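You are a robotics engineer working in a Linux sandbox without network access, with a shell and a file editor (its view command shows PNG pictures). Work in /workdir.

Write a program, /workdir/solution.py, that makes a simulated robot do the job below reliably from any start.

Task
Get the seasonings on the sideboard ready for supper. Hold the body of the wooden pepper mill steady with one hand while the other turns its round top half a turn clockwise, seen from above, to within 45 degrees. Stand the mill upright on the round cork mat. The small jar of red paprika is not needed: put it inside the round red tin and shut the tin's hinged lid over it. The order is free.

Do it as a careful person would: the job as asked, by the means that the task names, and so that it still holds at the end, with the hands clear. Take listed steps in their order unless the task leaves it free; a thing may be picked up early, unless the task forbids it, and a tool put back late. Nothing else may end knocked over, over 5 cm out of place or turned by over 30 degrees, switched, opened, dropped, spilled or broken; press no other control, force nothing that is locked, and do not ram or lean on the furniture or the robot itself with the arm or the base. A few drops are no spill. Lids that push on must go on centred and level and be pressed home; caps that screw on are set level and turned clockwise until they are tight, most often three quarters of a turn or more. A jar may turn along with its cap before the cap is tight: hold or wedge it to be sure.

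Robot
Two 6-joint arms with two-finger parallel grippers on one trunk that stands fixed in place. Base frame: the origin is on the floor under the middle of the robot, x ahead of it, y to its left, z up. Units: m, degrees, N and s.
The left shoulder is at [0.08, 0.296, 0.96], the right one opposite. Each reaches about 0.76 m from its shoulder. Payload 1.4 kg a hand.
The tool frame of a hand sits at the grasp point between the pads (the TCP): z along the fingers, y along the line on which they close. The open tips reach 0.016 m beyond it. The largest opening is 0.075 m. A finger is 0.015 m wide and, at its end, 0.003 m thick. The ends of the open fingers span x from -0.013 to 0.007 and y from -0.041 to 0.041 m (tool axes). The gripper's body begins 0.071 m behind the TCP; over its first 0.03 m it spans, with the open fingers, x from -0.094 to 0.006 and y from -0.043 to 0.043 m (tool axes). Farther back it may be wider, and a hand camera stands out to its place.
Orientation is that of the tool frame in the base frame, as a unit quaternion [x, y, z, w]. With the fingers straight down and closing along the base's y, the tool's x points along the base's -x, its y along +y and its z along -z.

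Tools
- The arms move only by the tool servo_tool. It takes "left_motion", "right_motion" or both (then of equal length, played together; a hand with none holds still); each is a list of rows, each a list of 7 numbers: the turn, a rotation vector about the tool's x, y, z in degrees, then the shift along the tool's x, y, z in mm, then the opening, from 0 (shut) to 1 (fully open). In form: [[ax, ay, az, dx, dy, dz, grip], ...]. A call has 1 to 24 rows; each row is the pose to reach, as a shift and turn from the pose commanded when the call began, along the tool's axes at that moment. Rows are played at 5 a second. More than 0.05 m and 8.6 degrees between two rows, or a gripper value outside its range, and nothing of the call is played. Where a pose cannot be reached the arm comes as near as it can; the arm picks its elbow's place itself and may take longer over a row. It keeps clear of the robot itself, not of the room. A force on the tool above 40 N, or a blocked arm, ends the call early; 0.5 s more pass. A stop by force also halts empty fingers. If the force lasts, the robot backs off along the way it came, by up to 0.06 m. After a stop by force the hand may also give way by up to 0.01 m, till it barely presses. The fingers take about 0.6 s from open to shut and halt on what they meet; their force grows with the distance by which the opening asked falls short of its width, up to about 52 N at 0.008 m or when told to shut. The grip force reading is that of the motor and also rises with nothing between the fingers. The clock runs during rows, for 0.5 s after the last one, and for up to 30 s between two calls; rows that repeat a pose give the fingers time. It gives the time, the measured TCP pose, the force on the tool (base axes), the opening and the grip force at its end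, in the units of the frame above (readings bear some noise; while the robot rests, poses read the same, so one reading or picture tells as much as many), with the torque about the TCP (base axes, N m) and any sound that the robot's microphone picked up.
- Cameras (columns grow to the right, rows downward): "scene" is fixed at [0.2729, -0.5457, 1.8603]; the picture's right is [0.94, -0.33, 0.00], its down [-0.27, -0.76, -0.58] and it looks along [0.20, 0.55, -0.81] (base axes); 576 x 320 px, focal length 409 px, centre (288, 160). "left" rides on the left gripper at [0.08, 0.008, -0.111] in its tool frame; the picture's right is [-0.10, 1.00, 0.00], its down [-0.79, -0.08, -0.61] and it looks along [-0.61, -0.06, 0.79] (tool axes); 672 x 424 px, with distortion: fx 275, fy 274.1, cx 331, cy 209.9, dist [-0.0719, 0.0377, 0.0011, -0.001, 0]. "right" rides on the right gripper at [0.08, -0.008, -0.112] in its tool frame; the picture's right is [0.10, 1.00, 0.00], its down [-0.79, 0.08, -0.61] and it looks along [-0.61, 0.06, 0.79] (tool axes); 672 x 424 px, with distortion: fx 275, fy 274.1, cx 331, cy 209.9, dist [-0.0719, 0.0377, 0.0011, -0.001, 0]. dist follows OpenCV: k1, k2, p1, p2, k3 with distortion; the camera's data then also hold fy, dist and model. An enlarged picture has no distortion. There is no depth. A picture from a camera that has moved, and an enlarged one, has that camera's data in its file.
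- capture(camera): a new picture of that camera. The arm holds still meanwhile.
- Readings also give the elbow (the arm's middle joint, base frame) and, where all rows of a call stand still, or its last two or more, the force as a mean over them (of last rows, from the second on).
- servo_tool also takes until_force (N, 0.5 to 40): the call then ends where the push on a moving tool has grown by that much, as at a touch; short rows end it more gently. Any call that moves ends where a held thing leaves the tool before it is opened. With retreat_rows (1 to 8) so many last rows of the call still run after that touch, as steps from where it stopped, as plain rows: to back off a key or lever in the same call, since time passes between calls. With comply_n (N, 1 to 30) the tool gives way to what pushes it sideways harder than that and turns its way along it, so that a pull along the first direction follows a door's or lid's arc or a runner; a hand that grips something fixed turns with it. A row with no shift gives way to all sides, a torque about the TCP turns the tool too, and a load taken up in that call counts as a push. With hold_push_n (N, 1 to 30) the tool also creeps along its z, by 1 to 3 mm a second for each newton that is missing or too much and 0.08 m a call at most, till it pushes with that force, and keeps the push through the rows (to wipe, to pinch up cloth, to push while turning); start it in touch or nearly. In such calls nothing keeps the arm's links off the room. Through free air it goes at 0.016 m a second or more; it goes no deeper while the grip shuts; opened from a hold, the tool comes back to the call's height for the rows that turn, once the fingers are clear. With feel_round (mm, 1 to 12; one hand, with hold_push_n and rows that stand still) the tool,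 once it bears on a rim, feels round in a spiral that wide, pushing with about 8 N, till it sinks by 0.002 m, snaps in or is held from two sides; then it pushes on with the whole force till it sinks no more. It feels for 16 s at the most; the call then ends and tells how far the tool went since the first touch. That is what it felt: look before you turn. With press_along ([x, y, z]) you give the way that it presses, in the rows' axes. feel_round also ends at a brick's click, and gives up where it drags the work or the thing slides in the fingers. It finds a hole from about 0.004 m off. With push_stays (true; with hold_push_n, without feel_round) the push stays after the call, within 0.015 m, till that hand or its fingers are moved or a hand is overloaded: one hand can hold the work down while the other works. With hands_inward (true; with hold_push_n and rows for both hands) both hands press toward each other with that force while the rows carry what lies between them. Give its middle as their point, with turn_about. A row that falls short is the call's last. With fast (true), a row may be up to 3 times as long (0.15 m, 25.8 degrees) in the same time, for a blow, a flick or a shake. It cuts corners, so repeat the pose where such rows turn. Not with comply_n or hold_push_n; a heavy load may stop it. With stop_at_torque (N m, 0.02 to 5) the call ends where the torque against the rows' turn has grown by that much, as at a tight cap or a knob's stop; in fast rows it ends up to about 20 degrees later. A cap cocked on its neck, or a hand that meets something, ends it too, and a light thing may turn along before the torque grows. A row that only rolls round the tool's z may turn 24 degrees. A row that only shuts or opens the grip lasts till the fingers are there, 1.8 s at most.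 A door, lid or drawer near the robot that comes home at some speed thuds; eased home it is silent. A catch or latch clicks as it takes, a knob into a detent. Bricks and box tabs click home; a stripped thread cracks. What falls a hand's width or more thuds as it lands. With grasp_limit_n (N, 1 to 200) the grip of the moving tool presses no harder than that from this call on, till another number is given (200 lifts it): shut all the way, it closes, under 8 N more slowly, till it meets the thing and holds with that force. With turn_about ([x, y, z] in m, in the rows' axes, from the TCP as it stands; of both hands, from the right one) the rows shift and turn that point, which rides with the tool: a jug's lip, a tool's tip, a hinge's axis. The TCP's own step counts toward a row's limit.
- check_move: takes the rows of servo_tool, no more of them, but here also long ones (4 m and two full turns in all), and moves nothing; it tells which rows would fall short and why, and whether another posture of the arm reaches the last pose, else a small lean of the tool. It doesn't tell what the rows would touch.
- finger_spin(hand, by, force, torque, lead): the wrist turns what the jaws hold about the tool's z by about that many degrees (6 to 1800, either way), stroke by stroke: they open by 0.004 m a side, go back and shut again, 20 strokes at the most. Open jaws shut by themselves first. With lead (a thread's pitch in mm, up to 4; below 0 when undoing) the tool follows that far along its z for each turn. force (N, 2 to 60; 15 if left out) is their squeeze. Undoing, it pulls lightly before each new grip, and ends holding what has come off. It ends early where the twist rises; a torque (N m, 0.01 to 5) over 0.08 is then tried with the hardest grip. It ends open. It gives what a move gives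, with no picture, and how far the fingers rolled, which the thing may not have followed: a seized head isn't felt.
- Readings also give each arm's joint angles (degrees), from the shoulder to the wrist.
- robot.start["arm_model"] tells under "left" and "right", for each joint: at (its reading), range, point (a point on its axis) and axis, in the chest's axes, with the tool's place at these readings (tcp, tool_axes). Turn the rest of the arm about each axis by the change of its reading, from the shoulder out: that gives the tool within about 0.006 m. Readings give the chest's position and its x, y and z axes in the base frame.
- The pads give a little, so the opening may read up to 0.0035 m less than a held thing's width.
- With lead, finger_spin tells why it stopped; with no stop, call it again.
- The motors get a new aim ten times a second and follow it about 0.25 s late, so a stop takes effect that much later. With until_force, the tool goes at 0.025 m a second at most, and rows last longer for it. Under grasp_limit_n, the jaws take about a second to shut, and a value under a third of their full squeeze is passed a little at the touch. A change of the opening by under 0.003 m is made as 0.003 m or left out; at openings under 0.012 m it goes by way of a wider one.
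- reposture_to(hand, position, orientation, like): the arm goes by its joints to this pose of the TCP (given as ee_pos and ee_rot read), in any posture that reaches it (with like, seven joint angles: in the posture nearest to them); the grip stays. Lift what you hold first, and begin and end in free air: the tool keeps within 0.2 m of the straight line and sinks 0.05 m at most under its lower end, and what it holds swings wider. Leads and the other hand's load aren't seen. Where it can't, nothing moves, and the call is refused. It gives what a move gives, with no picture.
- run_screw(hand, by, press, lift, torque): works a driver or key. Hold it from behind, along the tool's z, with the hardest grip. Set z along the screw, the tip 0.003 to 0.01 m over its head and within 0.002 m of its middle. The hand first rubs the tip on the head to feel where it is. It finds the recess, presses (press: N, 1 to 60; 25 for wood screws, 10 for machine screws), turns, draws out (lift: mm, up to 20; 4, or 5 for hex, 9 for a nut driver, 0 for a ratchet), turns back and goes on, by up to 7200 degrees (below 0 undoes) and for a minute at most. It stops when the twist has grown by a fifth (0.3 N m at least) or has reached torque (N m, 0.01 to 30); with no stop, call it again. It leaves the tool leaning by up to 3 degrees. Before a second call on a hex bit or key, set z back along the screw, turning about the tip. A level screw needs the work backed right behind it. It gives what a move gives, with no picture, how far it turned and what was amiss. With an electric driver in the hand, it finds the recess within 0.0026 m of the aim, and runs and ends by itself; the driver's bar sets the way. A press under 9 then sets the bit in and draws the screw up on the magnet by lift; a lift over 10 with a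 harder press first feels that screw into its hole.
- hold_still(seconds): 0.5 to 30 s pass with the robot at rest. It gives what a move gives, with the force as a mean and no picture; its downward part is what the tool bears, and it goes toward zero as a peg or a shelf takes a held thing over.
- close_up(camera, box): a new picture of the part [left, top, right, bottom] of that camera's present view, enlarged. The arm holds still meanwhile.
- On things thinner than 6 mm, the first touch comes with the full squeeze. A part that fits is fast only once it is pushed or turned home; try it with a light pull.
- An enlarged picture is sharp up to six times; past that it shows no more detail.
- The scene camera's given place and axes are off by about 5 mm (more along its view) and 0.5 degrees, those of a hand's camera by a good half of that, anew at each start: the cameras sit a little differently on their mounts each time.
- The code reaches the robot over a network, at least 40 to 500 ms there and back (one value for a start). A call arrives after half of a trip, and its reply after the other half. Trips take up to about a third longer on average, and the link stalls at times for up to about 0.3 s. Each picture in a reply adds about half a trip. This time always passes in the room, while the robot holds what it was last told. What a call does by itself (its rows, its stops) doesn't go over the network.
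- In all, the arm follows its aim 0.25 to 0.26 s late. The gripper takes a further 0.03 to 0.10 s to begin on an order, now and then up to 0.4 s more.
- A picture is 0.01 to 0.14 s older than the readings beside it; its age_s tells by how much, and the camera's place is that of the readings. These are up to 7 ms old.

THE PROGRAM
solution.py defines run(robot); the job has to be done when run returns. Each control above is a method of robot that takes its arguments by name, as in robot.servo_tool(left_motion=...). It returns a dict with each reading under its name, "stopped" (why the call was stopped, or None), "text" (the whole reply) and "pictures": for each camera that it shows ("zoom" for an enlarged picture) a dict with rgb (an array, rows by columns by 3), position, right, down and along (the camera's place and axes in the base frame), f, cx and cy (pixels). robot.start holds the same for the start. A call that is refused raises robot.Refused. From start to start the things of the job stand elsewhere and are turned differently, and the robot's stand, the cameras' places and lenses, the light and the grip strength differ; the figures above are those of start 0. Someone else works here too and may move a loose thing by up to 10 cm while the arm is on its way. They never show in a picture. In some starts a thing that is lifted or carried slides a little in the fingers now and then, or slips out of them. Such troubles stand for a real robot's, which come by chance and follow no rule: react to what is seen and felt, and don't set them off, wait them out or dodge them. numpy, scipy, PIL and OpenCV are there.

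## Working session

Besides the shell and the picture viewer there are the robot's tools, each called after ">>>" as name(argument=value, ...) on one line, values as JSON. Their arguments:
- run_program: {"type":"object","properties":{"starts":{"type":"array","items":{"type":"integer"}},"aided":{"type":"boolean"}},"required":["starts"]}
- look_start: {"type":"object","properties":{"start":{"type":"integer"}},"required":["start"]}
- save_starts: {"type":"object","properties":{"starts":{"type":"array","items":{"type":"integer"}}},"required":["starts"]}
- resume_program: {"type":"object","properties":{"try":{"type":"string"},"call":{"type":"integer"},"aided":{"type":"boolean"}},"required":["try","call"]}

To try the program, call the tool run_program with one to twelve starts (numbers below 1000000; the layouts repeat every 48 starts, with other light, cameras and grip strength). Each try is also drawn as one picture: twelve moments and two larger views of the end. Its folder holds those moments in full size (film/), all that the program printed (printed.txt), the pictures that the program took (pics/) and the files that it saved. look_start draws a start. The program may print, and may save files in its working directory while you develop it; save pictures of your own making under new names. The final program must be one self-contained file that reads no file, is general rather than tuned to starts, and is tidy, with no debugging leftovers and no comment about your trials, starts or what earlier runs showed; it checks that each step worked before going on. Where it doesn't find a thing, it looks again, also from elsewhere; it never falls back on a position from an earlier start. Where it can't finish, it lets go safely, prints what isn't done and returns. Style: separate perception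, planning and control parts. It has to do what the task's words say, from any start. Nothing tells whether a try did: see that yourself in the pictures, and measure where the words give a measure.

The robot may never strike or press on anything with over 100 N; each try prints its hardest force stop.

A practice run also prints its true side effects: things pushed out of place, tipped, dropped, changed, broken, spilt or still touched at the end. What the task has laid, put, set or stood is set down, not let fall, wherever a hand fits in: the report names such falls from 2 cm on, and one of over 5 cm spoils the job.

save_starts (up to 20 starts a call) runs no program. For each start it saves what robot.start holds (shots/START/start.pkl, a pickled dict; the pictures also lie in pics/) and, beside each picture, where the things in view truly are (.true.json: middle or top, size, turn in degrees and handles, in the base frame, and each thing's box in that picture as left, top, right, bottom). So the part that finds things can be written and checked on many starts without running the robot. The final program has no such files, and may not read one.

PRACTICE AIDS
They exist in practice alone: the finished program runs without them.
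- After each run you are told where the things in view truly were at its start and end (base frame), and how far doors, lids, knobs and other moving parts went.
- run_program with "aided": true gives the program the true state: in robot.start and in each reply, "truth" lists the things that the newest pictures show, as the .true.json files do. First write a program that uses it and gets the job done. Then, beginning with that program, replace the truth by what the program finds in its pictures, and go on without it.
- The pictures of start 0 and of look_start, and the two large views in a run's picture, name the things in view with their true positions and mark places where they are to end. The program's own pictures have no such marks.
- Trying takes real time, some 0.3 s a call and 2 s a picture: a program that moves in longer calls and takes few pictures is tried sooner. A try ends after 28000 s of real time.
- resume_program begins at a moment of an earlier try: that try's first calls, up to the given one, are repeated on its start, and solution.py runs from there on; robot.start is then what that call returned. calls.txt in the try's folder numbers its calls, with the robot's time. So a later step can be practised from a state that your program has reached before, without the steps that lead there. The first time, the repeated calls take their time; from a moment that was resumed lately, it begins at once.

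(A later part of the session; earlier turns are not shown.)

```bash
cd /workdir; cat src/20_planning.py
```

```text
# ======================================================================================
# Planning
# ======================================================================================

ROOMY = 0.02  # a margin beyond which more room is worth nothing
TIGHT = 0.002  # a plan with less margin is not carried out
DECOR_DEPTH = 0.19  # behind this depth the sideboard carries its decorations, and the hands keep out
HOLD_HEIGHT, HEAD_GRIP_HEIGHT = 0.021, MILL_HEAD + 0.006
STANCE_SCALE = np.array([1, 1, 1, 0.15, 0.15, 0.08])  # about how far the hand moves with each of a stance's numbers
STANDOFF = 0.07  # where a hand halts before a thing, and where it withdraws to
LIFT = np.array([0, 0, 0.01, 0, 0, 0])  # how far a thing is carried above what it stands on
STROKE = 36 * DEG
TIN_OPENING, HEAD_OPENING = 0.058, 0.066


def _section_distance(radial, height, inner, outer, low, high):
    """Signed distance to a ring of rectangular section."""
    across, along = np.maximum(inner - radial, radial - outer), np.maximum(low - height, height - high)
    return np.hypot(np.maximum(across, 0), np.maximum(along, 0)) + np.minimum(np.maximum(across, along), 0)


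def lid_distance(lid, points):
    local = apply(inverse(lid), points)
    disc = _section_distance(np.hypot(local[..., 0], local[..., 1]), local[..., 2], -1, RADIUS["lid"], 0, 0.010)
    return np.minimum(disc, np.linalg.norm(local - KNOB, axis=-1) - 0.012)


def ball_distance(points, balls):
    centres, radii = balls
    squares = (points ** 2).sum(-1)[..., None] + (centres ** 2).sum(-1)[..., None, :]
    return (np.sqrt(np.maximum(squares - 2 * points @ np.swapaxes(centres, -1, -2), 0)) - radii).min(-1)


@dataclass
class World:
    """What a hand has to keep clear of."""

    edge: Edge
    things: dict  # name: pose of the middle of its foot
    lid_angle: float
    back: float = DECOR_DEPTH
    other_arm: tuple = None

    def without(self, *names):
        return replace(self, things={name: frame for name, frame in self.things.items() if name not in names})

    def with_thing(self, name, frame):
        return replace(self, things={**self.things, name: frame})

    def reaching(self, point):
        """The same world with the back boundary moved far enough to grasp at this point."""
        return replace(self, back=max(self.back, self.edge.depth(point) + 0.045))

    def support(self, points):
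        """Height of what a thing would stand on at these places."""
        height = np.full(np.shape(points)[:-1], TOP)
        for name, rise in (("mat", HEIGHT["mat"]), ("tin", TIN_FLOOR)):
            if name in self.things:
                over = np.linalg.norm(points[..., :2] - self.things[name][:2, 3], axis=-1) < RADIUS[name]
                height = np.where(over, TOP + rise, height)
        return height

    def distance(self, points, floors=True):
        """Distance to the nearest obstacle; without floors, what a thing may be stood on doesn't count."""
        depth = self.edge.depth(points)
        nearest = self.back - depth
        if floors:
            nearest = np.minimum(nearest, _section_distance(depth, points[..., 2], 0, 9, 0, TOP))
        for name, frame in self.things.items():
            if name == "lid":
                nearest = np.minimum(nearest, lid_distance(frame, points))
            elif floors or name != "mat":
                local = apply(inverse(frame), points)
                inner = RADIUS["tin"] - TIN_WALL if name == "tin" else -1
                nearest = np.minimum(nearest, _section_distance(np.hypot(local[..., 0], local[..., 1]), local[..., 2],
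                                                                inner, RADIUS[name], 0, HEIGHT[name]))
        if self.other_arm is not None:
            centres, radii = self.other_arm
            close = np.all((points > centres.min(0) - 0.11) & (points < centres.max(0) + 0.11), -1)
            nearest[close] = np.minimum(nearest[close], ball_distance(points[close], self.other_arm))
        return nearest


def skin(name):
    """Points on the surface of a small thing, in its own frame."""
    ring = RADIUS[name] * heading(np.arange(8) * np.pi / 4)
    return np.concatenate([ring + level * HEIGHT[name] * UP for level in (0, 0.25, 0.5, 0.75, 1)])


def margins(world, arm, stances, opening):
    """For each stance, the lesser of the arm's clearance and its slack."""
    joints, slack = arm.solve(tool_pose(stances))
    margin, near = slack + 0.003, slack > -0.01
    centres, radii = arm.balls(joints[near], np.broadcast_to(opening, near.shape)[near])
    margin[near] = np.minimum(margin[near], (world.distance(centres) - radii).min(-1))
    return margin


def load_margins(world, name, frames, floors=False):
    """Clearance of a carried thing at these poses."""
    return world.without(name).distance(apply(frames, skin(name)), floors).min(-1)


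def worth(*parts):
    """Score of several margins: mostly the least of them, a little their mean."""
    parts = np.minimum(np.stack(np.broadcast_arrays(*parts)), ROOMY)
    return 0.8 * parts.min(0) + 0.2 * parts.mean(0), parts.min(0)


def between(stances, count):
    """count evenly spread stances on each leg of a chain of stances, with its ends."""
    share = np.arange(1, count + 1)[:, None] / count
    legs = stances[..., :-1, None, :] + np.diff(stances, axis=-2)[..., None, :] * share
    return np.concatenate([stances[..., :1, :], legs.reshape(stances.shape[:-2] + (-1, 6))], -2)


def stances_at(point, azimuth, dip, roll=0.0):
    azimuth, dip, roll = np.broadcast_arrays(azimuth, dip, roll)
    return np.concatenate([np.broadcast_to(point, azimuth.shape + (3,)), np.stack([azimuth, dip, roll], -1)], -1)


def approach(grasp, rise=0.015):
    """The chain from the halt before a thing to the grasp."""
    halt = grasp.copy()
    halt[..., :3] += rise * UP - STANDOFF * heading(grasp[..., 3])
    return np.stack([halt, grasp], -2)


@dataclass
class Plan:
    arm: Arm
    margin: float
    chains: dict  # name of a move: its stances
    choice: np.ndarray = None  # the parameters that they come from


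# ---- Carrying ------------------------------------------------------------------------

@dataclass
class Goal:
    """Where a thing is to stand: within spread of a point or of another thing's middle, the nearer the better."""

    target: object
    spread: float = 0.0
    pull: float = 0.3  # margin that is worth giving up for each metre nearer to it

    @property
    def thing(self):
        return self.target if isinstance(self.target, str) else None

    @property
    def in_tin(self):
        return self.thing == "tin"

    def point(self, world):
        return world.things[self.thing][:3, 3] if self.thing else self.target


def _put_box(goal):
    """Bounds of: the spot's x and y, azimuth, the thing's lean, and the way in (x, y, azimuth, dip)."""
    way = np.array([0.03, 0.03, 0.4, 0.6]) * goal.in_tin
    high = np.r_[goal.spread, goal.spread, 85 * DEG, 10 * DEG, way]
    return -high, high


def _resting(name, grip, angles, spot, height):
    """Stances with these angles that put the thing's middle over a spot and its lowest point at a height."""
    points = apply(tool_pose(np.c_[np.zeros((len(angles), 3)), angles]) @ grip, skin(name))
    return np.c_[spot[:, :2] - points.mean(1)[:, :2], height - points[..., 2].min(1), angles]


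def _put_chain(world, name, grip, goal, rows):
    """Stances from above the goal down to where the thing, held as grip tells, stands."""
    axis = grip[..., :3, 2] @ LEVEL_TOOL.T
    dip, roll = -np.arctan2(axis[..., 0], np.hypot(axis[..., 1], axis[..., 2])), np.arctan2(axis[..., 1], axis[..., 2])
    angles = np.stack(np.broadcast_arrays(rows[:, 2], dip + rows[:, 3], roll), -1)
    spot = goal.point(world)[:2] + rows[:, :2]
    down = _resting(name, grip, angles, spot, world.support(spot))
    if not goal.in_tin:
        return np.stack([down + LIFT, down], 1)
    above = _resting(name, grip, angles + np.c_[rows[:, 6:], np.zeros(len(rows))], spot + rows[:, 4:6],
                     TOP + HEIGHT["tin"] + 0.018)
    free = down + np.outer(rows[:, 7], [0, 0, 0, 0, 0.3, 0]) + [0, 0, 0.03, 0, 0, 0]
    return np.stack([above, free, down], 1)


def _judge_put(world, arm, name, grip, goal, rows):
    chain = _put_chain(world, name, grip, goal, rows)
    path = between(chain, 3 if goal.in_tin else 1)
    frames = tool_pose(path) @ grip[..., None, :, :]
    parts = [load_margins(world, name, frames).min(1)]
    if goal.in_tin:
        parts.append(margins(world.without(name), arm, path, TIN_OPENING).min(1))
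    else:
        leaving = between(approach(chain[:, -1]), 2)
        parts.append(margins(world.without(name), arm, np.concatenate([path[:, :1], leaving], 1), WIDEST).min(1))
        parts.append(world.edge.depth(frames[:, -1, :3, 3]) - RADIUS[name])
    cost = goal.pull * np.linalg.norm(rows[:, :2], axis=1) + 0.02 * abs(rows[:, 3]) + 0.002 * abs(rows[:, 6:]).sum(1)
    return parts, cost, chain


def grasp_stances(name, frame, azimuth, dip):
    return stances_at(frame[:3, 3] + GRIP_HEIGHT[name] * UP, azimuth, dip)


def plan_carry(world, arm, name, goal):
    """Chooses a grasp with which the thing can be both picked up and stood at the goal."""
    frame = world.things[name]
    world = world.reaching(frame[:3, 3]).reaching(goal.point(world))
    facing = np.arctan2(*(frame[:2, 3] - arm.base[:2])[::-1])

    def judge(rows):
        grasp = grasp_stances(name, frame, rows[:, 0], rows[:, 1])
        path = np.concatenate([between(approach(grasp), 3), grasp[:, None] + [0, 0, 0.02, 0, 0, 0]], 1)
        parts, cost, _ = _judge_put(world, arm, name, inverse(tool_pose(grasp)) @ frame, goal, rows[:, 2:])
        score, margin = worth(margins(world.without(name), arm, path, WIDEST).min(1), *parts)
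        return score - cost - 0.002 * abs(rows[:, 0] - facing) - 0.001 * abs(rows[:, 0] - rows[:, 4]), margin

    low, high = _put_box(goal)
    best, margin = search(judge, np.r_[facing - 70 * DEG, 20 * DEG, low], np.r_[facing + 70 * DEG, 55 * DEG, high],
                          rounds=20)
    grasp = grasp_stances(name, frame, *best[:2])
    put = _put_chain(world, name, inverse(tool_pose(grasp)) @ frame, goal, best[None, 2:])[0]
    return Plan(arm, margin, {"pick": approach(grasp), "put": put}, best[2:])


def plan_put(world, arm, name, grip, goal, earlier=None):
    """Chooses how to stand a thing, held as grip tells, at the goal; if it can, much as an earlier plan did."""
    world = world.reaching(goal.point(world))

    def judge(rows):
        parts, cost, chain = _judge_put(world, arm, name, grip, goal, rows)
        score, margin = worth(*parts)
        if earlier is not None:
            cost = cost + 0.03 * np.linalg.norm((chain[:, 0] - earlier.chains["put"][0]) * STANCE_SCALE, axis=1)
        return score - cost, margin

    best, margin = search(judge, *_put_box(goal), first=300, seeds=[] if earlier is None else [earlier.choice])
    return Plan(arm, margin, {"put": _put_chain(world, name, grip, goal, best[None])[0]}, best)


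def free_spots(world, name, goal):
    """A few roomy spots at which a thing might be put down on its way, the likeliest to help first."""
    along, depth = np.meshgrid(np.arange(-0.2, 0.26, 0.01), np.arange(0.06, 0.125, 0.02))
    spots = world.edge.points(along.ravel(), depth.ravel())
    room = np.minimum.reduce([world.without(name).distance(spots + height * UP, floors=False) for height in (0.03, 0.14)]
                             + [np.linalg.norm(spots - world.things["mat"][:3, 3], axis=1) - RADIUS["mat"] + 0.03])
    merit = np.minimum(room, 0.16) - 0.2 * abs(along.ravel()) - 0.1 * np.linalg.norm(spots - goal.point(world), axis=1)
    merit[room < RADIUS[name] + 0.04] = -np.inf
    found = []
    while len(found) < 4 and np.isfinite(merit.max()):
        found.append(spots[merit.argmax()])
        merit[np.linalg.norm(spots - found[-1], axis=1) < 0.05] = -np.inf
    return found


# ---- Turning the mill's top ----------------------------------------------------------

def turning_chains(foot, angles):
    """The holding and the turning hand's moves for the angles: holder's azimuth and dip, turner's azimuth and dip."""
    hold = stances_at(foot + HOLD_HEIGHT * UP, angles[..., 0], angles[..., 1])
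    begin = stances_at(foot + HEAD_GRIP_HEIGHT * UP, angles[..., 2] + STROKE / 2, angles[..., 3])
    return {"hold": approach(hold, 0.005), "reach": approach(begin),
            "stroke": np.stack([begin, begin - [0, 0, 0, STROKE, 0, 0]], -2)}


def plan_turning(world, holder, turner, in_place):
    """Chooses the two grasps and, unless the mill is to stay in place, the spot for them.

    The holder has to come in nearly level, or its fingers would cover the mill's top as well. Its camera then
    hangs lower than the sideboard's top, so the spot lies near the front edge.
    """
    now = world.things["mill"][:3, 3]
    bare = replace(world.without("mill"), other_arm=None)

    def feet(rows):
        if in_place:
            return np.tile(now, (len(rows), 1))
        return world.edge.points(rows[:, 5], rows[:, 4])

    def judge(rows):
        foot = feet(rows)
        chains = turning_chains(foot, rows)
        stroke = between(chains["stroke"], 2)
        swing = np.concatenate([stroke, chains["reach"][:, :1], approach(stroke[:, -1])[:, :1]], 1)
        held = holder.balls(holder.solve(tool_pose(chains["hold"][:, 1]))[0], 2 * RADIUS["mill"])
        centres, radii = turner.balls(turner.solve(tool_pose(stroke[:, ::2]))[0], HEAD_OPENING)
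        parts = [margins(bare, holder, between(chains["hold"], 2), WIDEST).min(1) + 0.004,
                 margins(bare, turner, swing, HEAD_OPENING).min(1),
                 (ball_distance(centres, (held[0][:, None], held[1])) - radii).min((1, 2))]
        if not in_place:
            parts += [bare.distance(apply(pose(foot + 0.007 * UP), skin("mill"))[:, :8] + 0.04 * UP).min(1) - 0.01,
                      np.linalg.norm((foot - world.things["mat"][:3, 3])[:, :2], axis=1) - RADIUS["mat"] - 0.04]
        score, margin = worth(*parts)
        return score - 0.004 * (abs(rows[:, 1]) + abs(rows[:, 3])) + 0.05 * rows[:, 4] - 0.005 * np.linalg.norm(
            foot - now, axis=1), margin

    (hold_low, hold_high), (turn_low, turn_high) = (np.sort(-arm.side * np.array(span) * DEG)
                                                    for arm, span in ((holder, (0, 70)), (turner, (20, 100))))
    best, margin = search(judge, [hold_low, 0, turn_low, 5 * DEG, 0.045, -0.2],
                          [hold_high, 15 * DEG, turn_high, 45 * DEG, 0.09, 0.2], first=600, rounds=20, brood=80)
    return Plan(holder, margin, {"foot": feet(best[None])[0], "angles": best[:4]})


# ---- Shutting the lid ----------------------------------------------------------------

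def _lid_moves(world, rows, side):
    """Stances and openings that keep the lid's edge between the jaws while it swings down."""
    (place, inset, behind, azimuth, dip, last_azimuth, last_dip, wide, narrow, last) = rows.T[:, :, None]
    share = np.linspace(0, 1, 8)
    angles = world.lid_angle + (last - world.lid_angle) * share
    lids = lid_frame(world.things["tin"], angles)
    local = (RADIUS["lid"] - inset)[..., None] * heading(place) + (0.004 + behind * (1 - share))[..., None] * UP
    points = np.einsum("nkij,nkj->nki", lids[..., :3, :3], local) + lids[..., :3, 3]
    azimuth, dip = azimuth + (last_azimuth - azimuth) * share, dip + (last_dip - dip) * share
    normal = np.einsum("nkji,nkj->nki", spin(2, azimuth) @ spin(1, dip), side * lids[..., :3, 2])
    stances = stances_at(points, azimuth, dip, np.unwrap(np.arctan2(normal[..., 2], normal[..., 1])))
    return stances, wide + (narrow - wide) * share, angles


def _backed_off(stance, way):
    out = stance.copy()
    out[..., :3] -= way * tool_pose(stance)[..., :3, 2]
    return out


def plan_lid(world, arm):
    """Chooses how the open jaws go astride the lid's edge, to push it over and then to let it down.

    The lid falls shut by itself from about 65 degrees, so the lower the jaws can go with it, the more softly.
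    """
    world = world.reaching(world.things["lid"][:3, 3])
    bare, fingers = world.without("lid"), 2 * len(arm.FINGER)

    def judge(rows, side):
        stances, openings, angles = _lid_moves(world, rows, side)
        path = np.concatenate([stances, _backed_off(stances[:, -1:], 0.05)], 1)
        room = margins(bare, arm, path, np.c_[openings, openings[:, -1]]).min(1)
        entry = between(np.stack([_backed_off(stances[:, 0], 0.06), stances[:, 0]], 1), 3)
        entering = margins(world, arm, entry, openings[:, :1]).min(1)
        lids = lid_frame(world.things["tin"], angles)
        centres, radii = arm.balls(arm.solve(tool_pose(stances))[0], openings)
        gaps = lid_distance(lids, centres) - radii
        tips = np.stack([np.full_like(openings, 0.002), side * openings / 2, np.full_like(openings, 0.016)], -1)
        outer, inner = (apply(inverse(lids) @ tool_pose(stances), (tips * [1, sign, 1])[:, :, None])[:, :, 0]
                        for sign in (1, -1))
        pushes = np.where(angles > 50 * DEG, RADIUS["lid"] - np.hypot(outer[..., 0], outer[..., 1]), 1).min(1)
        bears = np.where(angles < 85 * DEG, RADIUS["lid"] - np.hypot(inner[..., 0], inner[..., 1]), 1).min(1)
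        astride = np.minimum(outer[..., 2] - 0.006, -inner[..., 2]).min(1)
        score, margin = worth(room + 0.004, entering + 0.002, gaps[..., :fingers].min((1, 2)) + 0.010,
                              gaps[..., fingers:].min((1, 2)) - 0.005, pushes - 0.005, astride + 0.01)
        lever = (HINGE[0] - outer[:, 0, 0]) - 0.07
        return (score + 0.2 * np.minimum(bears, 0.015) - 0.012 * rows[:, 9] - 0.03 * rows[:, 7:9].sum(1)
                + 0.1 * np.minimum(lever, 0.02)), margin

    low = [90 * DEG, 0.0, -0.025, -80 * DEG, -10 * DEG, -80 * DEG, -10 * DEG, 0.04, 0.032, 8 * DEG]
    high = [270 * DEG, 0.045, 0.025, 80 * DEG, 60 * DEG, 80 * DEG, 60 * DEG, WIDEST, 0.06, 42 * DEG]
    found = [(side, *search(lambda rows: judge(rows, side), low, high, first=500, rounds=20, brood=80))
             for side in (1, -1)]
    side, best, margin = max(found, key=lambda each: judge(each[1][None], each[0])[0][0])
    stances, openings, angles = (part[0] for part in _lid_moves(world, best[None], side))
    return Plan(arm, margin, {"enter": np.stack([_backed_off(stances[0], 0.06), stances[0]]), "swing": stances,
                              "openings": openings, "angles": angles,
                              "leave": np.stack([stances[-1], _backed_off(stances[-1], 0.05)])})


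# ---- Getting there -------------------------------------------------------------------

def plan_path(world, arm, start, end, opening, load=None):
    """A chain of stances from start to end round all obstacles; a load (name, grip) is kept low."""
    count = int(np.clip(np.linalg.norm((end - start) * STANCE_SCALE) / 0.04 + 3, 4, 10))

    def chains(rows):
        vias = start + (end - start) * np.array([[1 / 3], [2 / 3]]) + rows.reshape(-1, 2, 6)
        return np.concatenate([np.tile(start, (len(rows), 1, 1)), vias, np.tile(end, (len(rows), 1, 1))], 1)

    def room_along(path):
        room = margins(world, arm, path, opening)
        if load is None:
            return room, 0.0
        frames = tool_pose(path) @ load[1]
        feet = frames[..., :3, 3]
        room = np.minimum.reduce([room, load_margins(world, load[0], frames),
                                  load_margins(world, load[0], frames, floors=True) + 0.012])
        exposure = (feet[..., 2] - TOP + 2 * np.maximum(0.04 - world.edge.depth(feet), 0) + 0.2 * (1 - frames[..., 2, 2]))
        return room, exposure.mean(-1)

    ends = room_along(np.stack([start, end]))[0]

    def judge(rows):
        path = between(chains(rows), count)
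        room, exposure = room_along(path)
        steps = np.linalg.norm(np.diff(path, axis=1) * STANCE_SCALE, axis=-1)
        gone = np.c_[np.zeros(len(rows)), steps.cumsum(1)]
        wanted = np.minimum(np.minimum(ends[0] + 0.3 * gone, ends[1] + 0.3 * (gone[:, -1:] - gone)), 1.5 * ROOMY)
        lack = np.maximum(wanted - room, 0)
        score = -lack.max(1) - lack.mean(1) - 0.02 * gone[:, -1] - 0.1 * exposure - 0.1 * steps.max(1)
        return score, (room - np.minimum(wanted - 2 * TIGHT, 0)).min(1)

    straight = np.zeros((1, 12))
    if judge(straight)[1][0] >= min(*ends, 1.5 * ROOMY) - 1e-4 and load is None:
        return Plan(arm, max(min(ends), TIGHT), {"path": np.stack([start, end])})
    bound = np.tile([0.2, 0.15, 0.15, 0.6, 0.6, 0.6 * (load is None)], 2)
    seeds = [straight, np.random.default_rng(1).uniform(-bound, bound, (60, 12)) / 3]
    best, margin = search(judge, -bound, bound, first=100, rounds=16, brood=40, seeds=seeds)
    return Plan(arm, margin, {"path": chains(best[None])[0]})


def plan_lookout(world, arm, along, target):
    """A stance in front of the sideboard, near this place along it, from which the hand's camera sees the target."""
    point = world.edge.points(along, -0.11) + 0.15 * UP
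    wanted = np.r_[point, np.arctan2(*(target - point)[1::-1]) * 0.7, 40 * DEG, 0.0]
    span = np.array([0.12, 0.1, 0.08, 0.4, 0.2, 0.0])

    def judge(rows):
        room = margins(world, arm, wanted + rows * span, WIDEST)
        return np.minimum(room, 2 * ROOMY) - 0.005 * (rows ** 2).sum(1), room

    return wanted + span * search(judge, -np.ones(6), np.ones(6), first=100, rounds=8, brood=40, seeds=[np.zeros(6)])[0]
```

```bash
cd /workdir; cat src/30_control.py src/40_task.py; cat dev/hooks.py dev/build.sh
```

```text
# ======================================================================================
# Control
# ======================================================================================

BRISK, STEADY, GENTLE = (0.03, 6 * DEG), (0.02, 5 * DEG), (0.012, 4 * DEG)  # shift and turn from row to row


class Trouble(Exception):
    """A step has not gone as planned."""


class Hand:
    """Moves one hand to where it is truly meant to be, by what the belief knows of the arm's errors."""

    def __init__(self, robot, arm, belief):
        self.robot, self.arm, self.belief, self.side = robot, arm, belief, arm.name
        self.aim = belief.tools[self.side]  # the pose last commanded
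        self.opening = WIDEST  # the opening last commanded
        self.way_out = None  # opening and stances by which it gets clear of what it is near
        self.trim = np.zeros(6)  # by how much the commands must lead for the soft joints to get there

    @property
    def stance(self):
        return stance_of(self.belief.tool(self.side))

    @property
    def width(self):
        return self.belief.openings[self.side]

    def _commands(self, stances):
        tools = tool_pose(stances)
        read = inverse(self.belief.error(self.side, self.arm.solve(tools)[0] - self.arm.offsets)) @ tools
        return pose(read[..., :3, 3] + self.trim[:3], turn(self.trim[3:]) @ read[..., :3, :3])

    def _lag(self):
        read = self.belief.tools[self.side]
        return np.r_[self.aim[:3, 3] - read[:3, 3], turn_vector(self.aim[:3, :3] @ read[:3, :3].T)]

    def _play(self, poses, openings):
        for first in range(0, len(poses), 24):
            batch, grips = poses[first:first + 24], openings[first:first + 24]
            steps = inverse(self.aim) @ batch
            rows = np.c_[turn_vector(steps[:, :3, :3]) / DEG, steps[:, :3, 3] * 1000, np.clip(grips / WIDEST, 0, 1)]
            reply = self.robot.servo_tool(**{self.side + "_motion": rows.tolist()})
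            self.belief.note(reply)
            self.aim, self.opening = batch[-1], grips[-1]
            if reply["stopped"] or any("out of reach" in key for key in reply):
                self.aim = self.belief.tools[self.side]
            if reply["stopped"]:
                raise Trouble(f"the {self.side} hand was stopped: {reply['stopped']}")

    def follow(self, chain, pace=GENTLE, openings=None):
        """Goes through these stances, with these openings or the present one."""
        chain = np.array(chain, ndmin=2)
        openings = np.r_[self.opening, np.broadcast_to(self.opening if openings is None else openings, len(chain))]
        chain = np.r_[[self.stance], chain]
        marks = np.linspace(0, len(chain) - 1, 100 * (len(chain) - 1) + 1)
        poses = self._commands(np.column_stack([np.interp(marks, np.arange(len(chain)), column) for column in chain.T]))
        poses = nudge(np.outer(np.maximum(1 - marks, 0), twist(self.aim @ inverse(poses[0])))) @ poses
        steps = twist(inverse(poses[:-1]) @ poses[1:])
        time = np.r_[0, np.cumsum(np.maximum(np.linalg.norm(steps[:, :3], axis=1) / pace[0],
                                             np.linalg.norm(steps[:, 3:], axis=1) / pace[1]) + 1e-6)]
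        rows = np.searchsorted(time, np.linspace(0, time[-1], int(time[-1]) + 2)[1:] - 1e-9)
        self._play(poses[rows], np.interp(marks[rows], np.arange(len(chain)), openings))

    def settle(self, stance, within=0.002):
        """Corrects the hand's place in free air until it rests at this stance."""
        for _ in range(3):
            miss = twist(inverse(tool_pose(stance)) @ self.belief.tool(self.side))
            if np.linalg.norm(miss[:3]) < within and np.linalg.norm(miss[3:]) < 2 * DEG:
                return
            self.trim = self._lag()
            self.follow(stance)

    def grip(self, opening):
        self._play(np.array([self.aim] * 2), np.full(2, opening))

    def back_out(self):
        """Opens the jaws and leaves what the hand is near, by the way it has been given."""
        if self.way_out is not None:
            (opening, chain), self.way_out = self.way_out, None
            if opening > self.opening:
                self.grip(opening)
            self.follow(chain)
            self.trim = np.zeros(6)


# ======================================================================================
# The job
# ======================================================================================

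THINGS = ("tin", "mat", "mill", "jar")
GOOD = 0.008  # a margin with which no other way is looked for
LOOKOUT, PARKING = 0.13, 0.33  # how far aside of the middle a hand looks over the sideboard, and waits
WIDTHS = {"mill": (0.034, 0.060), "head": (0.036, 0.056), "jar": (0.032, 0.047)}  # of jaws shut on these


class Job:
    def __init__(self, robot):
        arms = {side: Arm(side, robot.start) for side in ("left", "right")}
        self.belief = Belief(arms, robot.start)
        self.sight = Sight(robot, self.belief)
        self.hands = {side: Hand(robot, arm, self.belief) for side, arm in arms.items()}
        self.turned = 0.0  # how far the mill's top has been turned

    # ---- Getting about and looking ---------------------------------------------------

    def other(self, hand):
        return self.hands["left" if hand.side == "right" else "right"]

    def world(self):
        return World(self.sight.edge, self.belief.frames(), self.belief.lid_angle)

    def travel(self, hand, stance):
        centres, radii = zip(*self.belief.bulk(self.other(hand).side))
        world = replace(self.world(), other_arm=(np.concatenate(centres), np.concatenate(radii)))
        load = self.belief.load(hand.side)
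        world = world.reaching(hand.stance[:3]).reaching(stance[:3]).without(*(load or ())[:1])
        plan = plan_path(world, hand.arm, hand.stance, stance, hand.width, load)
        if plan.margin < 0:
            raise Trouble(f"the {hand.side} hand has no clear way")
        hand.follow(plan.chains["path"][1:], BRISK if load is None else STEADY)

    def stand_by(self, hand, aside=PARKING, target=None):
        """Takes an empty hand in front of the sideboard, from where its camera sees the things."""
        edge, side = self.sight.edge, hand.arm.side
        target = edge.points(side * max(aside - 0.23, 0), 0.1) if target is None else target
        stance = plan_lookout(self.world(), hand.arm, side * aside, target)
        if np.linalg.norm((stance - hand.stance) * STANCE_SCALE) > 0.025:
            self.travel(hand, stance)

    def unknown(self):
        return [name for name in THINGS if name not in self.belief.anchors]

    def survey(self):
        """Finds the things and the sideboard's edge, and learns how far each hand is off."""
        self.sight.interpret(self.sight.scene, THINGS)
        self.sight.weigh_edge()
        for hand in self.hands.values():
            hand.follow(hand.stance - [0.06, 0, 0, 0, 0, 0], STEADY)
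        for hand in self.hands.values():
            for aside in (LOOKOUT, PARKING):
                self.stand_by(hand, aside)
                self.sight.look(hand.side, *self.unknown())
                self.sight.weigh_edge()

    def views(self, name, first=None):
        """Looks for a thing from more and more places, and yields what each picture shows."""
        hands = sorted(self.hands.values(), key=lambda hand: hand is not first)
        for hand in hands:
            yield self.sight.look(hand.side, name)
        if name in self.belief.frames():
            yield self.sight.look_closely(self.belief.place(name), name)
        yield self.sight.look("scene", name)
        for hand in hands[::-1]:
            if hand.way_out is None and self.belief.load(hand.side) is None:
                for aside in (LOOKOUT, -0.02, 0.45, PARKING):
                    try:
                        self.stand_by(hand, aside, self.belief.place(name) if name in self.belief.frames() else None)
                    except Trouble:
                        continue
                    yield self.sight.look(hand.side, name)
                yield self.sight.look("scene", name)

    def locate(self, name, first=None):
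        if not any(name in seen for seen in self.views(name, first)):
            raise Trouble(f"the {name} is not to be seen")
        return self.belief.place(name)

    def close_in(self, hand, name, chain, opening):
        """Brings the open jaws round a thing along a chain of stances, which is corrected by sight on the way."""
        planned = self.belief.place(name)

        def corrected(limit):
            shift = self.locate(name, hand) - planned
            if np.linalg.norm(shift) > limit:
                raise Trouble(f"the {name} is not where it was")
            return chain + np.r_[shift, 0, 0, 0]

        if abs(hand.opening - opening) > 0.002:
            hand.grip(opening)
        self.travel(hand, chain[0])
        hand.way_out = opening, chain[:1]
        near = corrected(0.012)
        hand.follow(near[0] + (near[1] - near[0]) * 0.4)
        near = corrected(0.012)
        hand.follow(near[1])
        hand.settle(near[1])
        return near

    def clasp(self, hand, part):
        hand.grip(0.0)
        self.check_width(hand, part)

    @staticmethod
    def check_width(hand, part):
        if not WIDTHS[part][0] < hand.width < WIDTHS[part][1]:
            raise Trouble(f"the {hand.side} hand does not hold the {part}")

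    # ---- Carrying --------------------------------------------------------------------

    def carry_plan(self, world, name, goal):
        """The better hand's plan for carrying a thing to the goal."""
        plans, ends = [], np.array([world.things[name][:3, 3], goal.point(world)])
        for arm in sorted(self.belief.arms.values(), key=lambda arm: np.linalg.norm(ends - arm.base, axis=1).max()):
            if not plans or plans[0].margin < 1.5 * GOOD and np.linalg.norm(ends - arm.base, axis=1).max() < 0.76:
                plans.append(plan_carry(world, arm, name, goal))
        return max(plans, key=lambda plan: plan.margin)

    def route(self, name, goal):
        """The first leg's goal and plan: to the goal itself, or to a spot from where it is easier to reach."""
        world = self.world()
        best = goal, self.carry_plan(world, name, goal)
        margin = best[1].margin + 0.003
        for spot in free_spots(world, name, goal) if best[1].margin < GOOD else []:
            second = self.carry_plan(world.with_thing(name, pose(spot)), name, goal)
            if second.margin > margin:
                first = self.carry_plan(world, name, Goal(spot))
                if first.margin > margin:
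                    best, margin = (Goal(spot), first), min(first.margin, second.margin)
            if margin > 1.3 * GOOD:
                break
        return best

    def carry(self, name, goal):
        self.locate(name)
        for _ in range(3):
            leg, plan = self.route(name, goal)
            if plan.margin < TIGHT:
                break
            hand = self.hands[plan.arm.name]
            self.stand_by(self.other(hand))
            self.close_in(hand, name, plan.chains["pick"], WIDEST)
            self.clasp(hand, name)
            self.belief.set_held(name, hand.side)
            hand.way_out = None
            hand.follow(hand.stance + LIFT)
            self.put(hand, leg, plan)
            if leg is goal:
                return hand
        raise Trouble(f"there is no room to carry the {name}")

    def put(self, hand, goal, plan=None):
        """Stands what a hand holds at the goal, and leaves it."""
        name = self.belief.load(hand.side)[0]
        for _ in range(5):
            self.check_width(hand, name)
            seen = self.sight.look(hand.side)
            if goal.thing and goal.thing not in seen:
                self.locate(goal.thing, self.other(hand))
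            plan = plan_put(self.world(), hand.arm, *self.belief.load(hand.side), goal, plan)
            if plan.margin < TIGHT:
                raise Trouble(f"there is no room to put the {name} down")
            chain = plan.chains["put"]
            if np.linalg.norm((chain[0] - hand.stance) * STANCE_SCALE) < 0.015:
                break
            self.travel(hand, chain[0])
        hover = chain[-1] + LIFT / 2
        hand.way_out = (TIN_OPENING, chain[-2::-1]) if goal.in_tin else (WIDEST, approach(chain[-1])[:1])
        hand.follow([*chain[:-1], hover])
        hand.settle(hover)
        self.check_width(hand, name)
        hand.follow(chain[-1] - LIFT / 5)
        self.set_free(name)
        hand.back_out()

    def set_free(self, name):
        foot = self.belief.place(name)
        foot[2] = self.world().support(foot)
        self.belief.set_standing(name, pose(foot), spreads([5, 5, 0.3], 0))

    # ---- The four steps --------------------------------------------------------------

    def stow_jar(self):
        self.carry("jar", Goal("tin", 0.03, 0.05))
        del self.belief.anchors["jar"]

    def shut_lid(self):
        self.locate("lid", self.hands["right"])
        plans = []
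        for arm in sorted(self.belief.arms.values(), key=lambda arm: np.linalg.norm(self.belief.place("lid") - arm.base)):
            if not plans or plans[0].margin < GOOD:
                plans.append(plan_lid(self.world(), arm))
        plan = max(plans, key=lambda each: each.margin)
        if plan.margin < TIGHT:
            raise Trouble("there is no room to shut the lid")
        hand, chains, planned = self.hands[plan.arm.name], plan.chains, self.belief.place("lid")
        self.stand_by(self.other(hand))
        hand.grip(chains["openings"][0])
        self.travel(hand, chains["enter"][0])
        shift = np.r_[self.locate("lid", hand) - planned, 0, 0, 0]
        if np.linalg.norm(shift) > 0.012:
            raise Trouble("the lid is not where it was")
        hand.way_out = hand.opening, chains["enter"][:1] + shift
        hand.follow(chains["enter"] + shift)
        hand.settle(chains["enter"][1] + shift)
        hand.follow(chains["swing"][1:] + shift, openings=chains["openings"][1:])
        hand.way_out = hand.opening, chains["leave"][1:] + shift
        hand.back_out()
        self.belief.set_lid(0.0, 3 * DEG)
        self.stand_by(hand)
        self.locate("lid", hand)
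        if self.belief.lid_angle > 5 * DEG:
            raise Trouble("the lid is not shut")

    def turning_plan(self, in_place):
        world, arms = self.world(), list(self.belief.arms.values())
        plans = [plan_turning(world, holder, turner, in_place) for holder, turner in (arms, arms[::-1])]
        return max(plans, key=lambda plan: plan.margin - 0.02 * np.linalg.norm(plan.chains["foot"] - self.belief.place("mill")))

    def turn_top(self):
        self.locate("mill")
        plan = self.turning_plan(in_place=True)
        if plan.margin < GOOD:
            self.locate("mill", self.carry("mill", Goal(self.turning_plan(in_place=False).chains["foot"])))
            plan = self.turning_plan(in_place=True)
        if plan.margin < TIGHT:
            raise Trouble("there is no room for both hands at the mill")
        holder = self.hands[plan.arm.name]
        turner = self.other(holder)
        self.stand_by(turner)
        self.close_in(holder, "mill", turning_chains(self.belief.place("mill"), plan.chains["angles"])["hold"], WIDEST)
        self.clasp(holder, "mill")
        self.belief.loosen("mill", spreads([3, 3, 0], 0))
        reach = turning_chains(self.belief.place("mill"), plan.chains["angles"])["reach"]
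        begin = self.close_in(turner, "mill", reach, HEAD_OPENING)[1]
        while self.turned < np.pi - 8 * DEG:
            end = begin - [0, 0, 0, min(STROKE, np.pi - self.turned), 0, 0]
            self.clasp(turner, "head")
            before = turner.stance[3] - holder.stance[3]
            turner.follow(end)
            self.turned += before - (turner.stance[3] - holder.stance[3])
            self.check_width(turner, "head")
            self.check_width(holder, "mill")
            turner.grip(HEAD_OPENING)
            turner.follow(begin)
            turner.settle(begin)
        turner.back_out()
        self.stand_by(turner)
        holder.back_out()

    def stand_mill(self):
        hand = self.carry("mill", Goal("mat", 0.02))
        if np.linalg.norm((self.locate("mill", hand) - self.locate("mat", hand))[:2]) > 0.04:
            raise Trouble("the mill is not on the mat")


def run(robot):
    job = Job(robot)
    job.survey()
    job.stow_jar()
    job.shut_lid()
    job.turn_top()
    job.stand_mill()
    for hand in job.hands.values():
        job.stand_by(hand)


# ---- dev hooks
import pickle as _pk, time as _tm, traceback as _tb
_f = None; _rec = []; _last = [None]
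def _log(*a):
    with np.printoptions(precision=1, suppress=True, linewidth=250):
        print(*a, file=_f, flush=True)
def _st(s): return np.r_[s[:3]*1e3, s[3:]/DEG].round().astype(int).tolist()
def _wrap(owner, name, fn):
    get = owner.__getitem__ if isinstance(owner, dict) else lambda n: getattr(owner, n)
    old = get(name)
    def new(*a, **k):
        t = _tm.process_time()
        try: r = old(*a, **k)
        except Exception as e:
            fn(a, k, e, _tm.process_time() - t); raise
        fn(a, k, r, _tm.process_time() - t); return r
    owner.__setitem__(name, new) if isinstance(owner, dict) else setattr(owner, name, new)
def _note(a, k, r, t): _last[0] = a[1]
def _played(a, k, r, t):
    h, o = a[0], _last[0]; lag = h._lag()
    extra = {k: v for k, v in o.items() if 'sound' in k or 'reach' in k or 'clear' in k or 'hear' in k}
    _log('  t%.0f' % o['clock'], h.side[0], len(a[1]), _st(h.stance), 'lag', lag[:3]*1e3, lag[3:]/DEG, 'w%.1f' % (h.width*1e3), 'F', np.array(o[h.side+'_ft_force']), o['stopped'] or '', extra or '')
    if o['stopped'] or extra: _log('   TEXT', o['text'][-400:].replace('\n', ' | '))
def _seen(a, k, r, t):
    s = a[0]; b = s.belief; F = b.frames(); c = a[1].camera
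    _log(' see', len(_rec) - 1, c, list(a[2]) or '', ' '.join('%s%s(%.0f,%.0f,%.0f)' % (n, '*' if not isinstance(r, Exception) and n in r else '', *(F[n][:3, 3]-[0, 0, TOP])*1e3) for n in F if n != 'lid'), 'lid%s%.0f' % ('*' if not isinstance(r, Exception) and 'lid' in r else '', b.lid_angle/DEG), '|', _q[0], 'sway', b.mean[b.slot[c+' sway']][:3]*1e3 if c != 'scene' else '', *['tilt %.0f' % (np.arccos(min(1,F[n][2, 2]))/DEG) for n in F if b.holder(n)])
    _q[0] = None
_q = [None]
def _fit(a, k, r, t):
    if _q[0] is None and not isinstance(r, Exception): _q[0] = 'chi%.0f ' % r.surprise + ' '.join('%s %.2f/%.1f' % (n, q, r.visible[n]) for n, q in r.quality.items())
def _plan(name):
    def fn(a, k, r, t):
        if isinstance(r, Plan): _log(' ' + name, r.arm.name, 'margin %.1f' % (r.margin*1e3), '%.1fs' % t, {k: _st(v[-1]) if np.ndim(v) == 2 else (v*1e3 if k == 'foot' else v/DEG).round().tolist() for k, v in r.chains.items() if k in ('pick', 'put', 'foot', 'swing') or k == 'angles' and len(v) == 4})
    return fn
_wrap(Belief, 'note', _note); _wrap(Hand, '_play', _played); _wrap(Sight, 'interpret', _seen); _wrap(Matcher, 'fit', _fit)
_wrap(Sight, 'weigh_edge', lambda a, k, r, t: _log(' edge %.0f %.1f' % (a[0].edge.front*1e3, a[0].edge.facing/DEG)))
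for _n in ['plan_carry', 'plan_put', 'plan_turning', 'plan_lid', 'plan_path']: _wrap(globals(), _n, _plan(_n))
for _n in ['survey', 'stow_jar', 'shut_lid', 'turn_top', 'stand_mill']:
    _wrap(Job, _n, lambda a, k, r, t, n=_n: _log('==', n, repr(r), 'turned %.0f' % (a[0].turned/DEG), [(a[0].belief.mean[a[0].belief.slot[s+' joints']]/DEG).round(1) for s in ('left', 'right')]))
_oi = Sight.interpret
def _interp(self, picture, wanted):
    b = self.belief
    _rec.append((picture.camera, _raw[0], copy.deepcopy(b.__dict__ | {'arms': None, 'models': None}), list(wanted), self.edge and (self.edge.front, self.edge.facing)))
    r = _oi(self, picture, wanted)
    im = picture.rgb.clip(0, 255).astype(np.uint8)[:, :, ::-1].copy(); cam = b.camera(picture)
    for n, (P, _, _) in self.matcher.contours(b, b.mean, b.frames(), 2)[0].items():
        for p in picture.project(cam, P): cv2.circle(im, tuple(p.round().astype(int).tolist()), 1, (0, 255, 0) if n in r else (255, 0, 255), -1)
    cv2.imwrite('see%03d.jpg' % (len(_rec) - 1), im if picture.camera == 'scene' else im[::-1, ::-1])
    return r
Sight.interpret = _interp
_raw = [None]; _op = Picture.__init__
def _pinit(self, camera, data): _raw[0] = data; _op(self, camera, data)
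Picture.__init__ = _pinit
_run = run
def run(robot):
    global _f
    _f = open('log.txt', 'w')
    try: _run(robot)
    except Exception: _log(_tb.format_exc()); print(_tb.format_exc()[-600:])
    finally: _pk.dump((robot.start, _rec), open('rec.pkl', 'wb'))
#!/bin/bash
cd /workdir; cat src/*.py > dev/sol.py
if [ "$1" = final ]; then cp dev/sol.py solution.py; else cat dev/sol.py dev/hooks.py > solution.py; fi
python -c "import solution"
```

```bash
cd /workdir; sed -n 283,310p src/10_perception.py; cat dev/common.py; ls dev runs
```

```text
    surprise: float  # squared size of the belief's change, in standard deviations
    quality: dict  # thing: how well the picture bears out the part of its contour that is in view
    visible: dict  # thing: that part's share

    def shows(self, name, new=False):
        return (self.surprise < 50 and self.visible.get(name, 0) > (0.4 if new else 0.25)
                and self.quality[name] > CONVINCING[name] * (1 if new else 0.8))


class Matcher:
    """Matches a belief to one picture."""

    def __init__(self, picture, belief, edge):
        self.picture = picture
        camera = belief.camera(picture)
        self.screens = []  # what hides things: (distance from the camera, mask)
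        for side in belief.arms:
            groups = belief.bulk(side)[:Arm.CAMERA_GROUP] if side == picture.camera else belief.bulk(side)
            swell = 0.002 if side == picture.camera else 0.008
            for centres, radii in groups:
                points = (centres[:, None] + (radii[:, None, None] + swell) * BALL).reshape(-1, 3)
                self.screens.append((np.linalg.norm(centres - camera[:3, 3], axis=1).min() - 0.03,
                                     picture.stencil(camera, [points])))
        if edge is not None and camera[2, 3] < TOP + 0.003:
            line = edge.points(np.linspace(-0.7, 0.7, 57))
            line = line[apply(inverse(camera), line)[:, 2] > 0.005]
            self.screens.append((0.0, picture.stencil(camera, [np.r_[line + 0.003 * UP, line - 0.03 * UP]] * len(line[:1]))))

import pickle,json,time,sys
sys.path.insert(0,'/workdir/dev')
from sol import *
import sol
np.set_printoptions(precision=3,suppress=True,linewidth=220)
NAMES={'mill':'pepper mill','jar':'paprika jar','mat':'cork trivet','tin':'empty biscuits caddy'}
EDGE={0:.38,5:.38,17:.38,22:.38,42:.38}
for k in [7,11,13,14,24,31,33,38,39,40]: EDGE[k]=.53
def truth(i):
    s=pickle.load(open(f'/workdir/shots/{i}/start.pkl','rb'))
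    T={}
    for c in ['left','right','scene']:
        for t in json.load(open(f'/workdir/shots/{i}/pics/000_{c}.true.json'))['things']: T[t['name']]=t
    return s,T
def true_world(i,T):
    th={k:pose([*T[n]['centre'][:2],TOP],spin(2,(T[n]['yaw']+90)*DEG)) for k,n in NAMES.items()}
    th['lid']=lid_frame(th['tin'],LID_OPEN)
    return World(Edge(EDGE.get(i%48,.48),0.),th,LID_OPEN)
dev:
__pycache__
a.txt
b.txt
build.sh
common.py
err.pkl
fit0.py
g1.py
g2.py
g3.py
g4.py
g5.py
g6.py
geo.py
hooks.py
lib0.py
mont.py
p1.py
p2.py
p3.py
p3_0.pkl
p3_1.pkl
p4.py
p5.py
p6.py
p7.py
p8.py
s2a.txt
s2b.txt
s3a.txt
s3b.txt
sheet.py
sheet0.png
sheet1.png
sheet2.png
sheet3.png
sol.py
study1.py
study2.py
study3.py
tab.py
tab2.py
v.png
v2.png

runs:
002_start1
005_start4
006_start36
007_start36
008_start37
008_start44
009_start33
010_start48
010_start59
010_start70
010_start74
010_start78
010_start83
011_start78
012_start48
012_start78
```

>>> run_program(starts=[0])

```text
start 0: the program ran to its end; ended at 38 s after 13 calls; force stops 0; side effects: none; picture: runs/013_start0/film.png
truly, at the start (base frame, m): pepper mill middle [0.444, 0.166, 0.963], turned -25.0 degrees; pepper mill top middle [0.444, 0.166, 1.013], turned to 0.0 degrees (shut 0.0, open 360.0); cork trivet middle [0.483, 0.334, 0.937], turned 167.0 degrees; paprika jar middle [0.569, 0.001, 0.967], turned -93.0 degrees; empty biscuits caddy middle [0.468, -0.256, 0.98], turned -130.0 degrees; empty biscuits caddy lid middle [0.543, -0.318, 1.101], turned to 105.0 degrees (shut 0.0, open 105.0); wine cooler dial middle [0.415, 0.457, 0.812], turned to 70.0 degrees (shut 0.0, open 140.0); wire bottle carrier middle [0.72, 0.175, 1.104], turned -90.0 degrees
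truly, at the end (base frame, m): pepper mill middle [0.444, 0.166, 0.963], turned -25.0 degrees; pepper mill top middle [0.444, 0.166, 1.013], turned to 0.0 degrees (shut 0.0, open 360.0); cork trivet middle [0.483, 0.334, 0.937], turned 167.0 degrees; paprika jar middle [0.569, 0.001, 0.967], turned -93.0 degrees; empty biscuits caddy middle [0.468, -0.256, 0.98], turned -130.0 degrees; empty biscuits caddy lid middle [0.543, -0.318, 1.101], turned to 105.0 degrees (shut 0.0, open 105.0); flared glass vase middle [0.65, -0.14, 1.03], turned -90.0 degrees; wire bottle carrier middle [0.72, 0.175, 1.104], turned -90.0 degrees; bunch of twigs middle [0.668, 0.169, 1.172], turned -89.0 degrees; radio volume dial middle [0.665, 0.502, 1.045], turned to 0.0 degrees (shut 0.0, open 140.0)
truly, parts that move: pepper mill top turns from 0 (shut) to 360 (open) degrees: 0 at the start, 0 to 0 on the way, 0 at the end; empty biscuits caddy lid turns from 0 (shut) to 105 (open) degrees: 105 at the start, 105 to 105 on the way, 105 at the end; wine cooler dial turns from 0 (shut) to 140 (open) degrees: 70 at the start, 70 to 70 on the way, 70 at the end; radio volume dial turns from 0 (shut) to 140 (open) degrees: 0 at the start, 0 to 0 on the way, 0 at the end
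ution.py", line 1580, in new
    try: r = old(*a, **k)
             ~~~^^^^^^^^^
  File "solution.py", line 1484, in stow_jar
    self.carry("jar", Goal("tin", 0.03, 0.05))
    ~~~~~~~~~~^^^^^^^^^^^^^^^^^^^^^^^^^^^^^^^^
  File "solution.py", line 1442, in carry
    self.close_in(hand, name, plan.chains["pick"], WIDEST)
    ~~~~~~~~~~~~~^^^^^^^^^^^^^^^^^^^^^^^^^^^^^^^^^^^^^^^^^
  File "solution.py", line 1393, in close_in
    near = corrected(0.012)
  File "solution.py", line 1386, in corrected
    raise Trouble(f"the {name} is not where it was")
<run_path>.Trouble: the jar is not where it was
```

```bash
cd /workdir; cat runs/013_start0/log.txt | head -60; ls runs/013_start0
```

```text
 see 0 scene ['tin', 'mat', 'mill', 'jar'] tin*(468,-258,-0) mat*(482,336,0) mill*(442,166,-0) jar*(569,1,-0) lid*105 | chi0  sway 
 edge 380 0.0
  t8 l 4 [243, 245, 888, 0, 90, 0] lag [-2.9  0.2 -0.7] [0.3 0.5 0.1] w74.9 F [4.  1.5 1.4]  
  t9 r 4 [234, -377, 885, 0, 90, 0] lag [-3.6  0.3 -0.5] [0.2 0.1 0.1] w74.9 F [ 5.7 -0.7  0.6]  
 plan_path left margin 50.1 0.0s {}
  t12 l 10 [268, 132, 1075, -22, 41, 0] lag [ 1.9 -1.5  5.1] [-0.7 -1.1 -0.3] w74.9 F [-0.3  2.7 -4.7]  
 see 1 left  tin*(472,-256,-0) mat*(488,336,0) mill*(448,168,0) jar*(574,2,-0) lid*105 | chi6 mill 0.97/1.0 jar 0.84/1.0 tin 0.91/1.0 lid 0.97/0.7 mat 1.00/0.5 sway [-0.3 -0.2 -0.2]
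 edge 382 0.5
 plan_path left margin 43.8 0.0s {}
  t16 l 7 [269, 332, 1076, -33, 40, -1] lag [0.2 0.3 3.6] [ 0.1 -0.7 -0.6] w74.9 F [-0.8 -5.2 -5. ]  
 see 2 left  tin*(474,-252,-0) mat*(485,340,0) mill*(446,171,-0) jar*(573,7,-0) lid*105 | chi27 mill 0.91/1.0 jar 0.82/0.7 tin 0.81/1.0 lid 0.92/0.4 mat 0.96/1.0 sway [-0.4 -1.   0.1]
 edge 382 0.5
 plan_path right margin 62.3 0.0s {}
  t21 r 11 [271, -130, 1077, 23, 41, -1] lag [2.5 2.5 2.7] [ 0.8 -0.9 -0.3] w74.9 F [-1.5 -1.5 -4.1]  
 see 3 right  tin*(471,-251,-0) mat*(482,341,0) mill*(444,172,-0) jar*(570,8,-0) lid*105 | chi4 tin 0.86/0.6 lid 0.93/0.7 mill 0.82/1.0 jar 0.82/1.0 mat 1.00/0.7 sway [-0.2 -0.2 -0. ]
 edge 382 0.5
 plan_path right margin 41.4 0.0s {}
  t25 r 7 [274, -327, 1076, 34, 40, 1] lag [ 1.  -0.3  1.7] [-0.2 -0.4  0.4] w74.9 F [ 0.6  4.5 -3.9]  
 see 4 right  tin*(470,-252,-0) mat*(484,340,0) mill*(445,171,-0) jar*(570,6,-0) lid*105 | chi2 tin 0.91/0.9 lid 0.63/0.4 jar 0.82/1.0 mill 0.75/1.0 mat 1.00/0.8 sway [-0.2  0.   0.3]
 edge 382 0.5
== survey None turned 0 [array([-0.8, -0.7, -0.4, -4. ,  1.3, -3.1]), array([ 0.2, -0.2, -0.1, -3.9, -1.4,  1.4])]
 see 5 left ['jar'] tin(470,-252,-0) mat*(481,324,-0) mill*(441,155,-0) jar*(565,-16,0) lid105 | chi0 mill 0.08/1.0 jar 0.12/0.7 tin 0.10/1.0 lid 0.01/0.4 mat 0.15/1.0 sway [-0.4 -1.   0.1]
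 plan_carry right margin 16.0 2.2s {'pick': [565, -16, 990, 9, 43, 0], 'put': [492, -247, 999, 14, 44, 0]}
 plan_path right margin 30.2 1.9s {}
  t38 r 13 [496, -29, 1007, 9, 43, 0] lag [-0.8  2.1 -2.1] [-0.2  0.  -0.3] w74.9 F [-5.4 -4.6 -1.8]  
 see 6 right ['jar'] tin(470,-252,-0) mat(481,324,-0) mill(441,156,-0) jar*(570,7,0) lid105 | chi9 jar 0.22/1.0 mat 1.00/0.2 sway [0.4 0.  0.4]
== stow_jar Trouble('the jar is not where it was') turned 0 [array([-0.7, -0.7, -0.4, -4. ,  1.2, -3.1]), array([ 0.2, -0. , -0.1, -3.9, -1.3,  1.4])]
Traceback (most recent call last):
  File "solution.py", line 1625, in run
    try: _run(robot)
         ~~~~^^^^^^^
  File "solution.py", line 1560, in run
    job.stow_jar()
    ~~~~~~~~~~~~^^
  File "solution.py", line 1580, in new
    try: r = old(*a, **k)
             ~~~^^^^^^^^^
  File "solution.py", line 1484, in stow_jar
    self.carry("jar", Goal("tin", 0.03, 0.05))
    ~~~~~~~~~~^^^^^^^^^^^^^^^^^^^^^^^^^^^^^^^^
  File "solution.py", line 1442, in carry
    self.close_in(hand, name, plan.chains["pick"], WIDEST)
    ~~~~~~~~~~~~~^^^^^^^^^^^^^^^^^^^^^^^^^^^^^^^^^^^^^^^^^
  File "solution.py", line 1393, in close_in
    near = corrected(0.012)
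  File "solution.py", line 1386, in corrected
    raise Trouble(f"the {name} is not where it was")
<run_path>.Trouble: the jar is not where it was

calls.txt
film
film.png
log.txt
pics
printed.txt
rec.pkl
see000.jpg
see001.jpg
see002.jpg
see003.jpg
see004.jpg
see005.jpg
see006.jpg
solution.py
```

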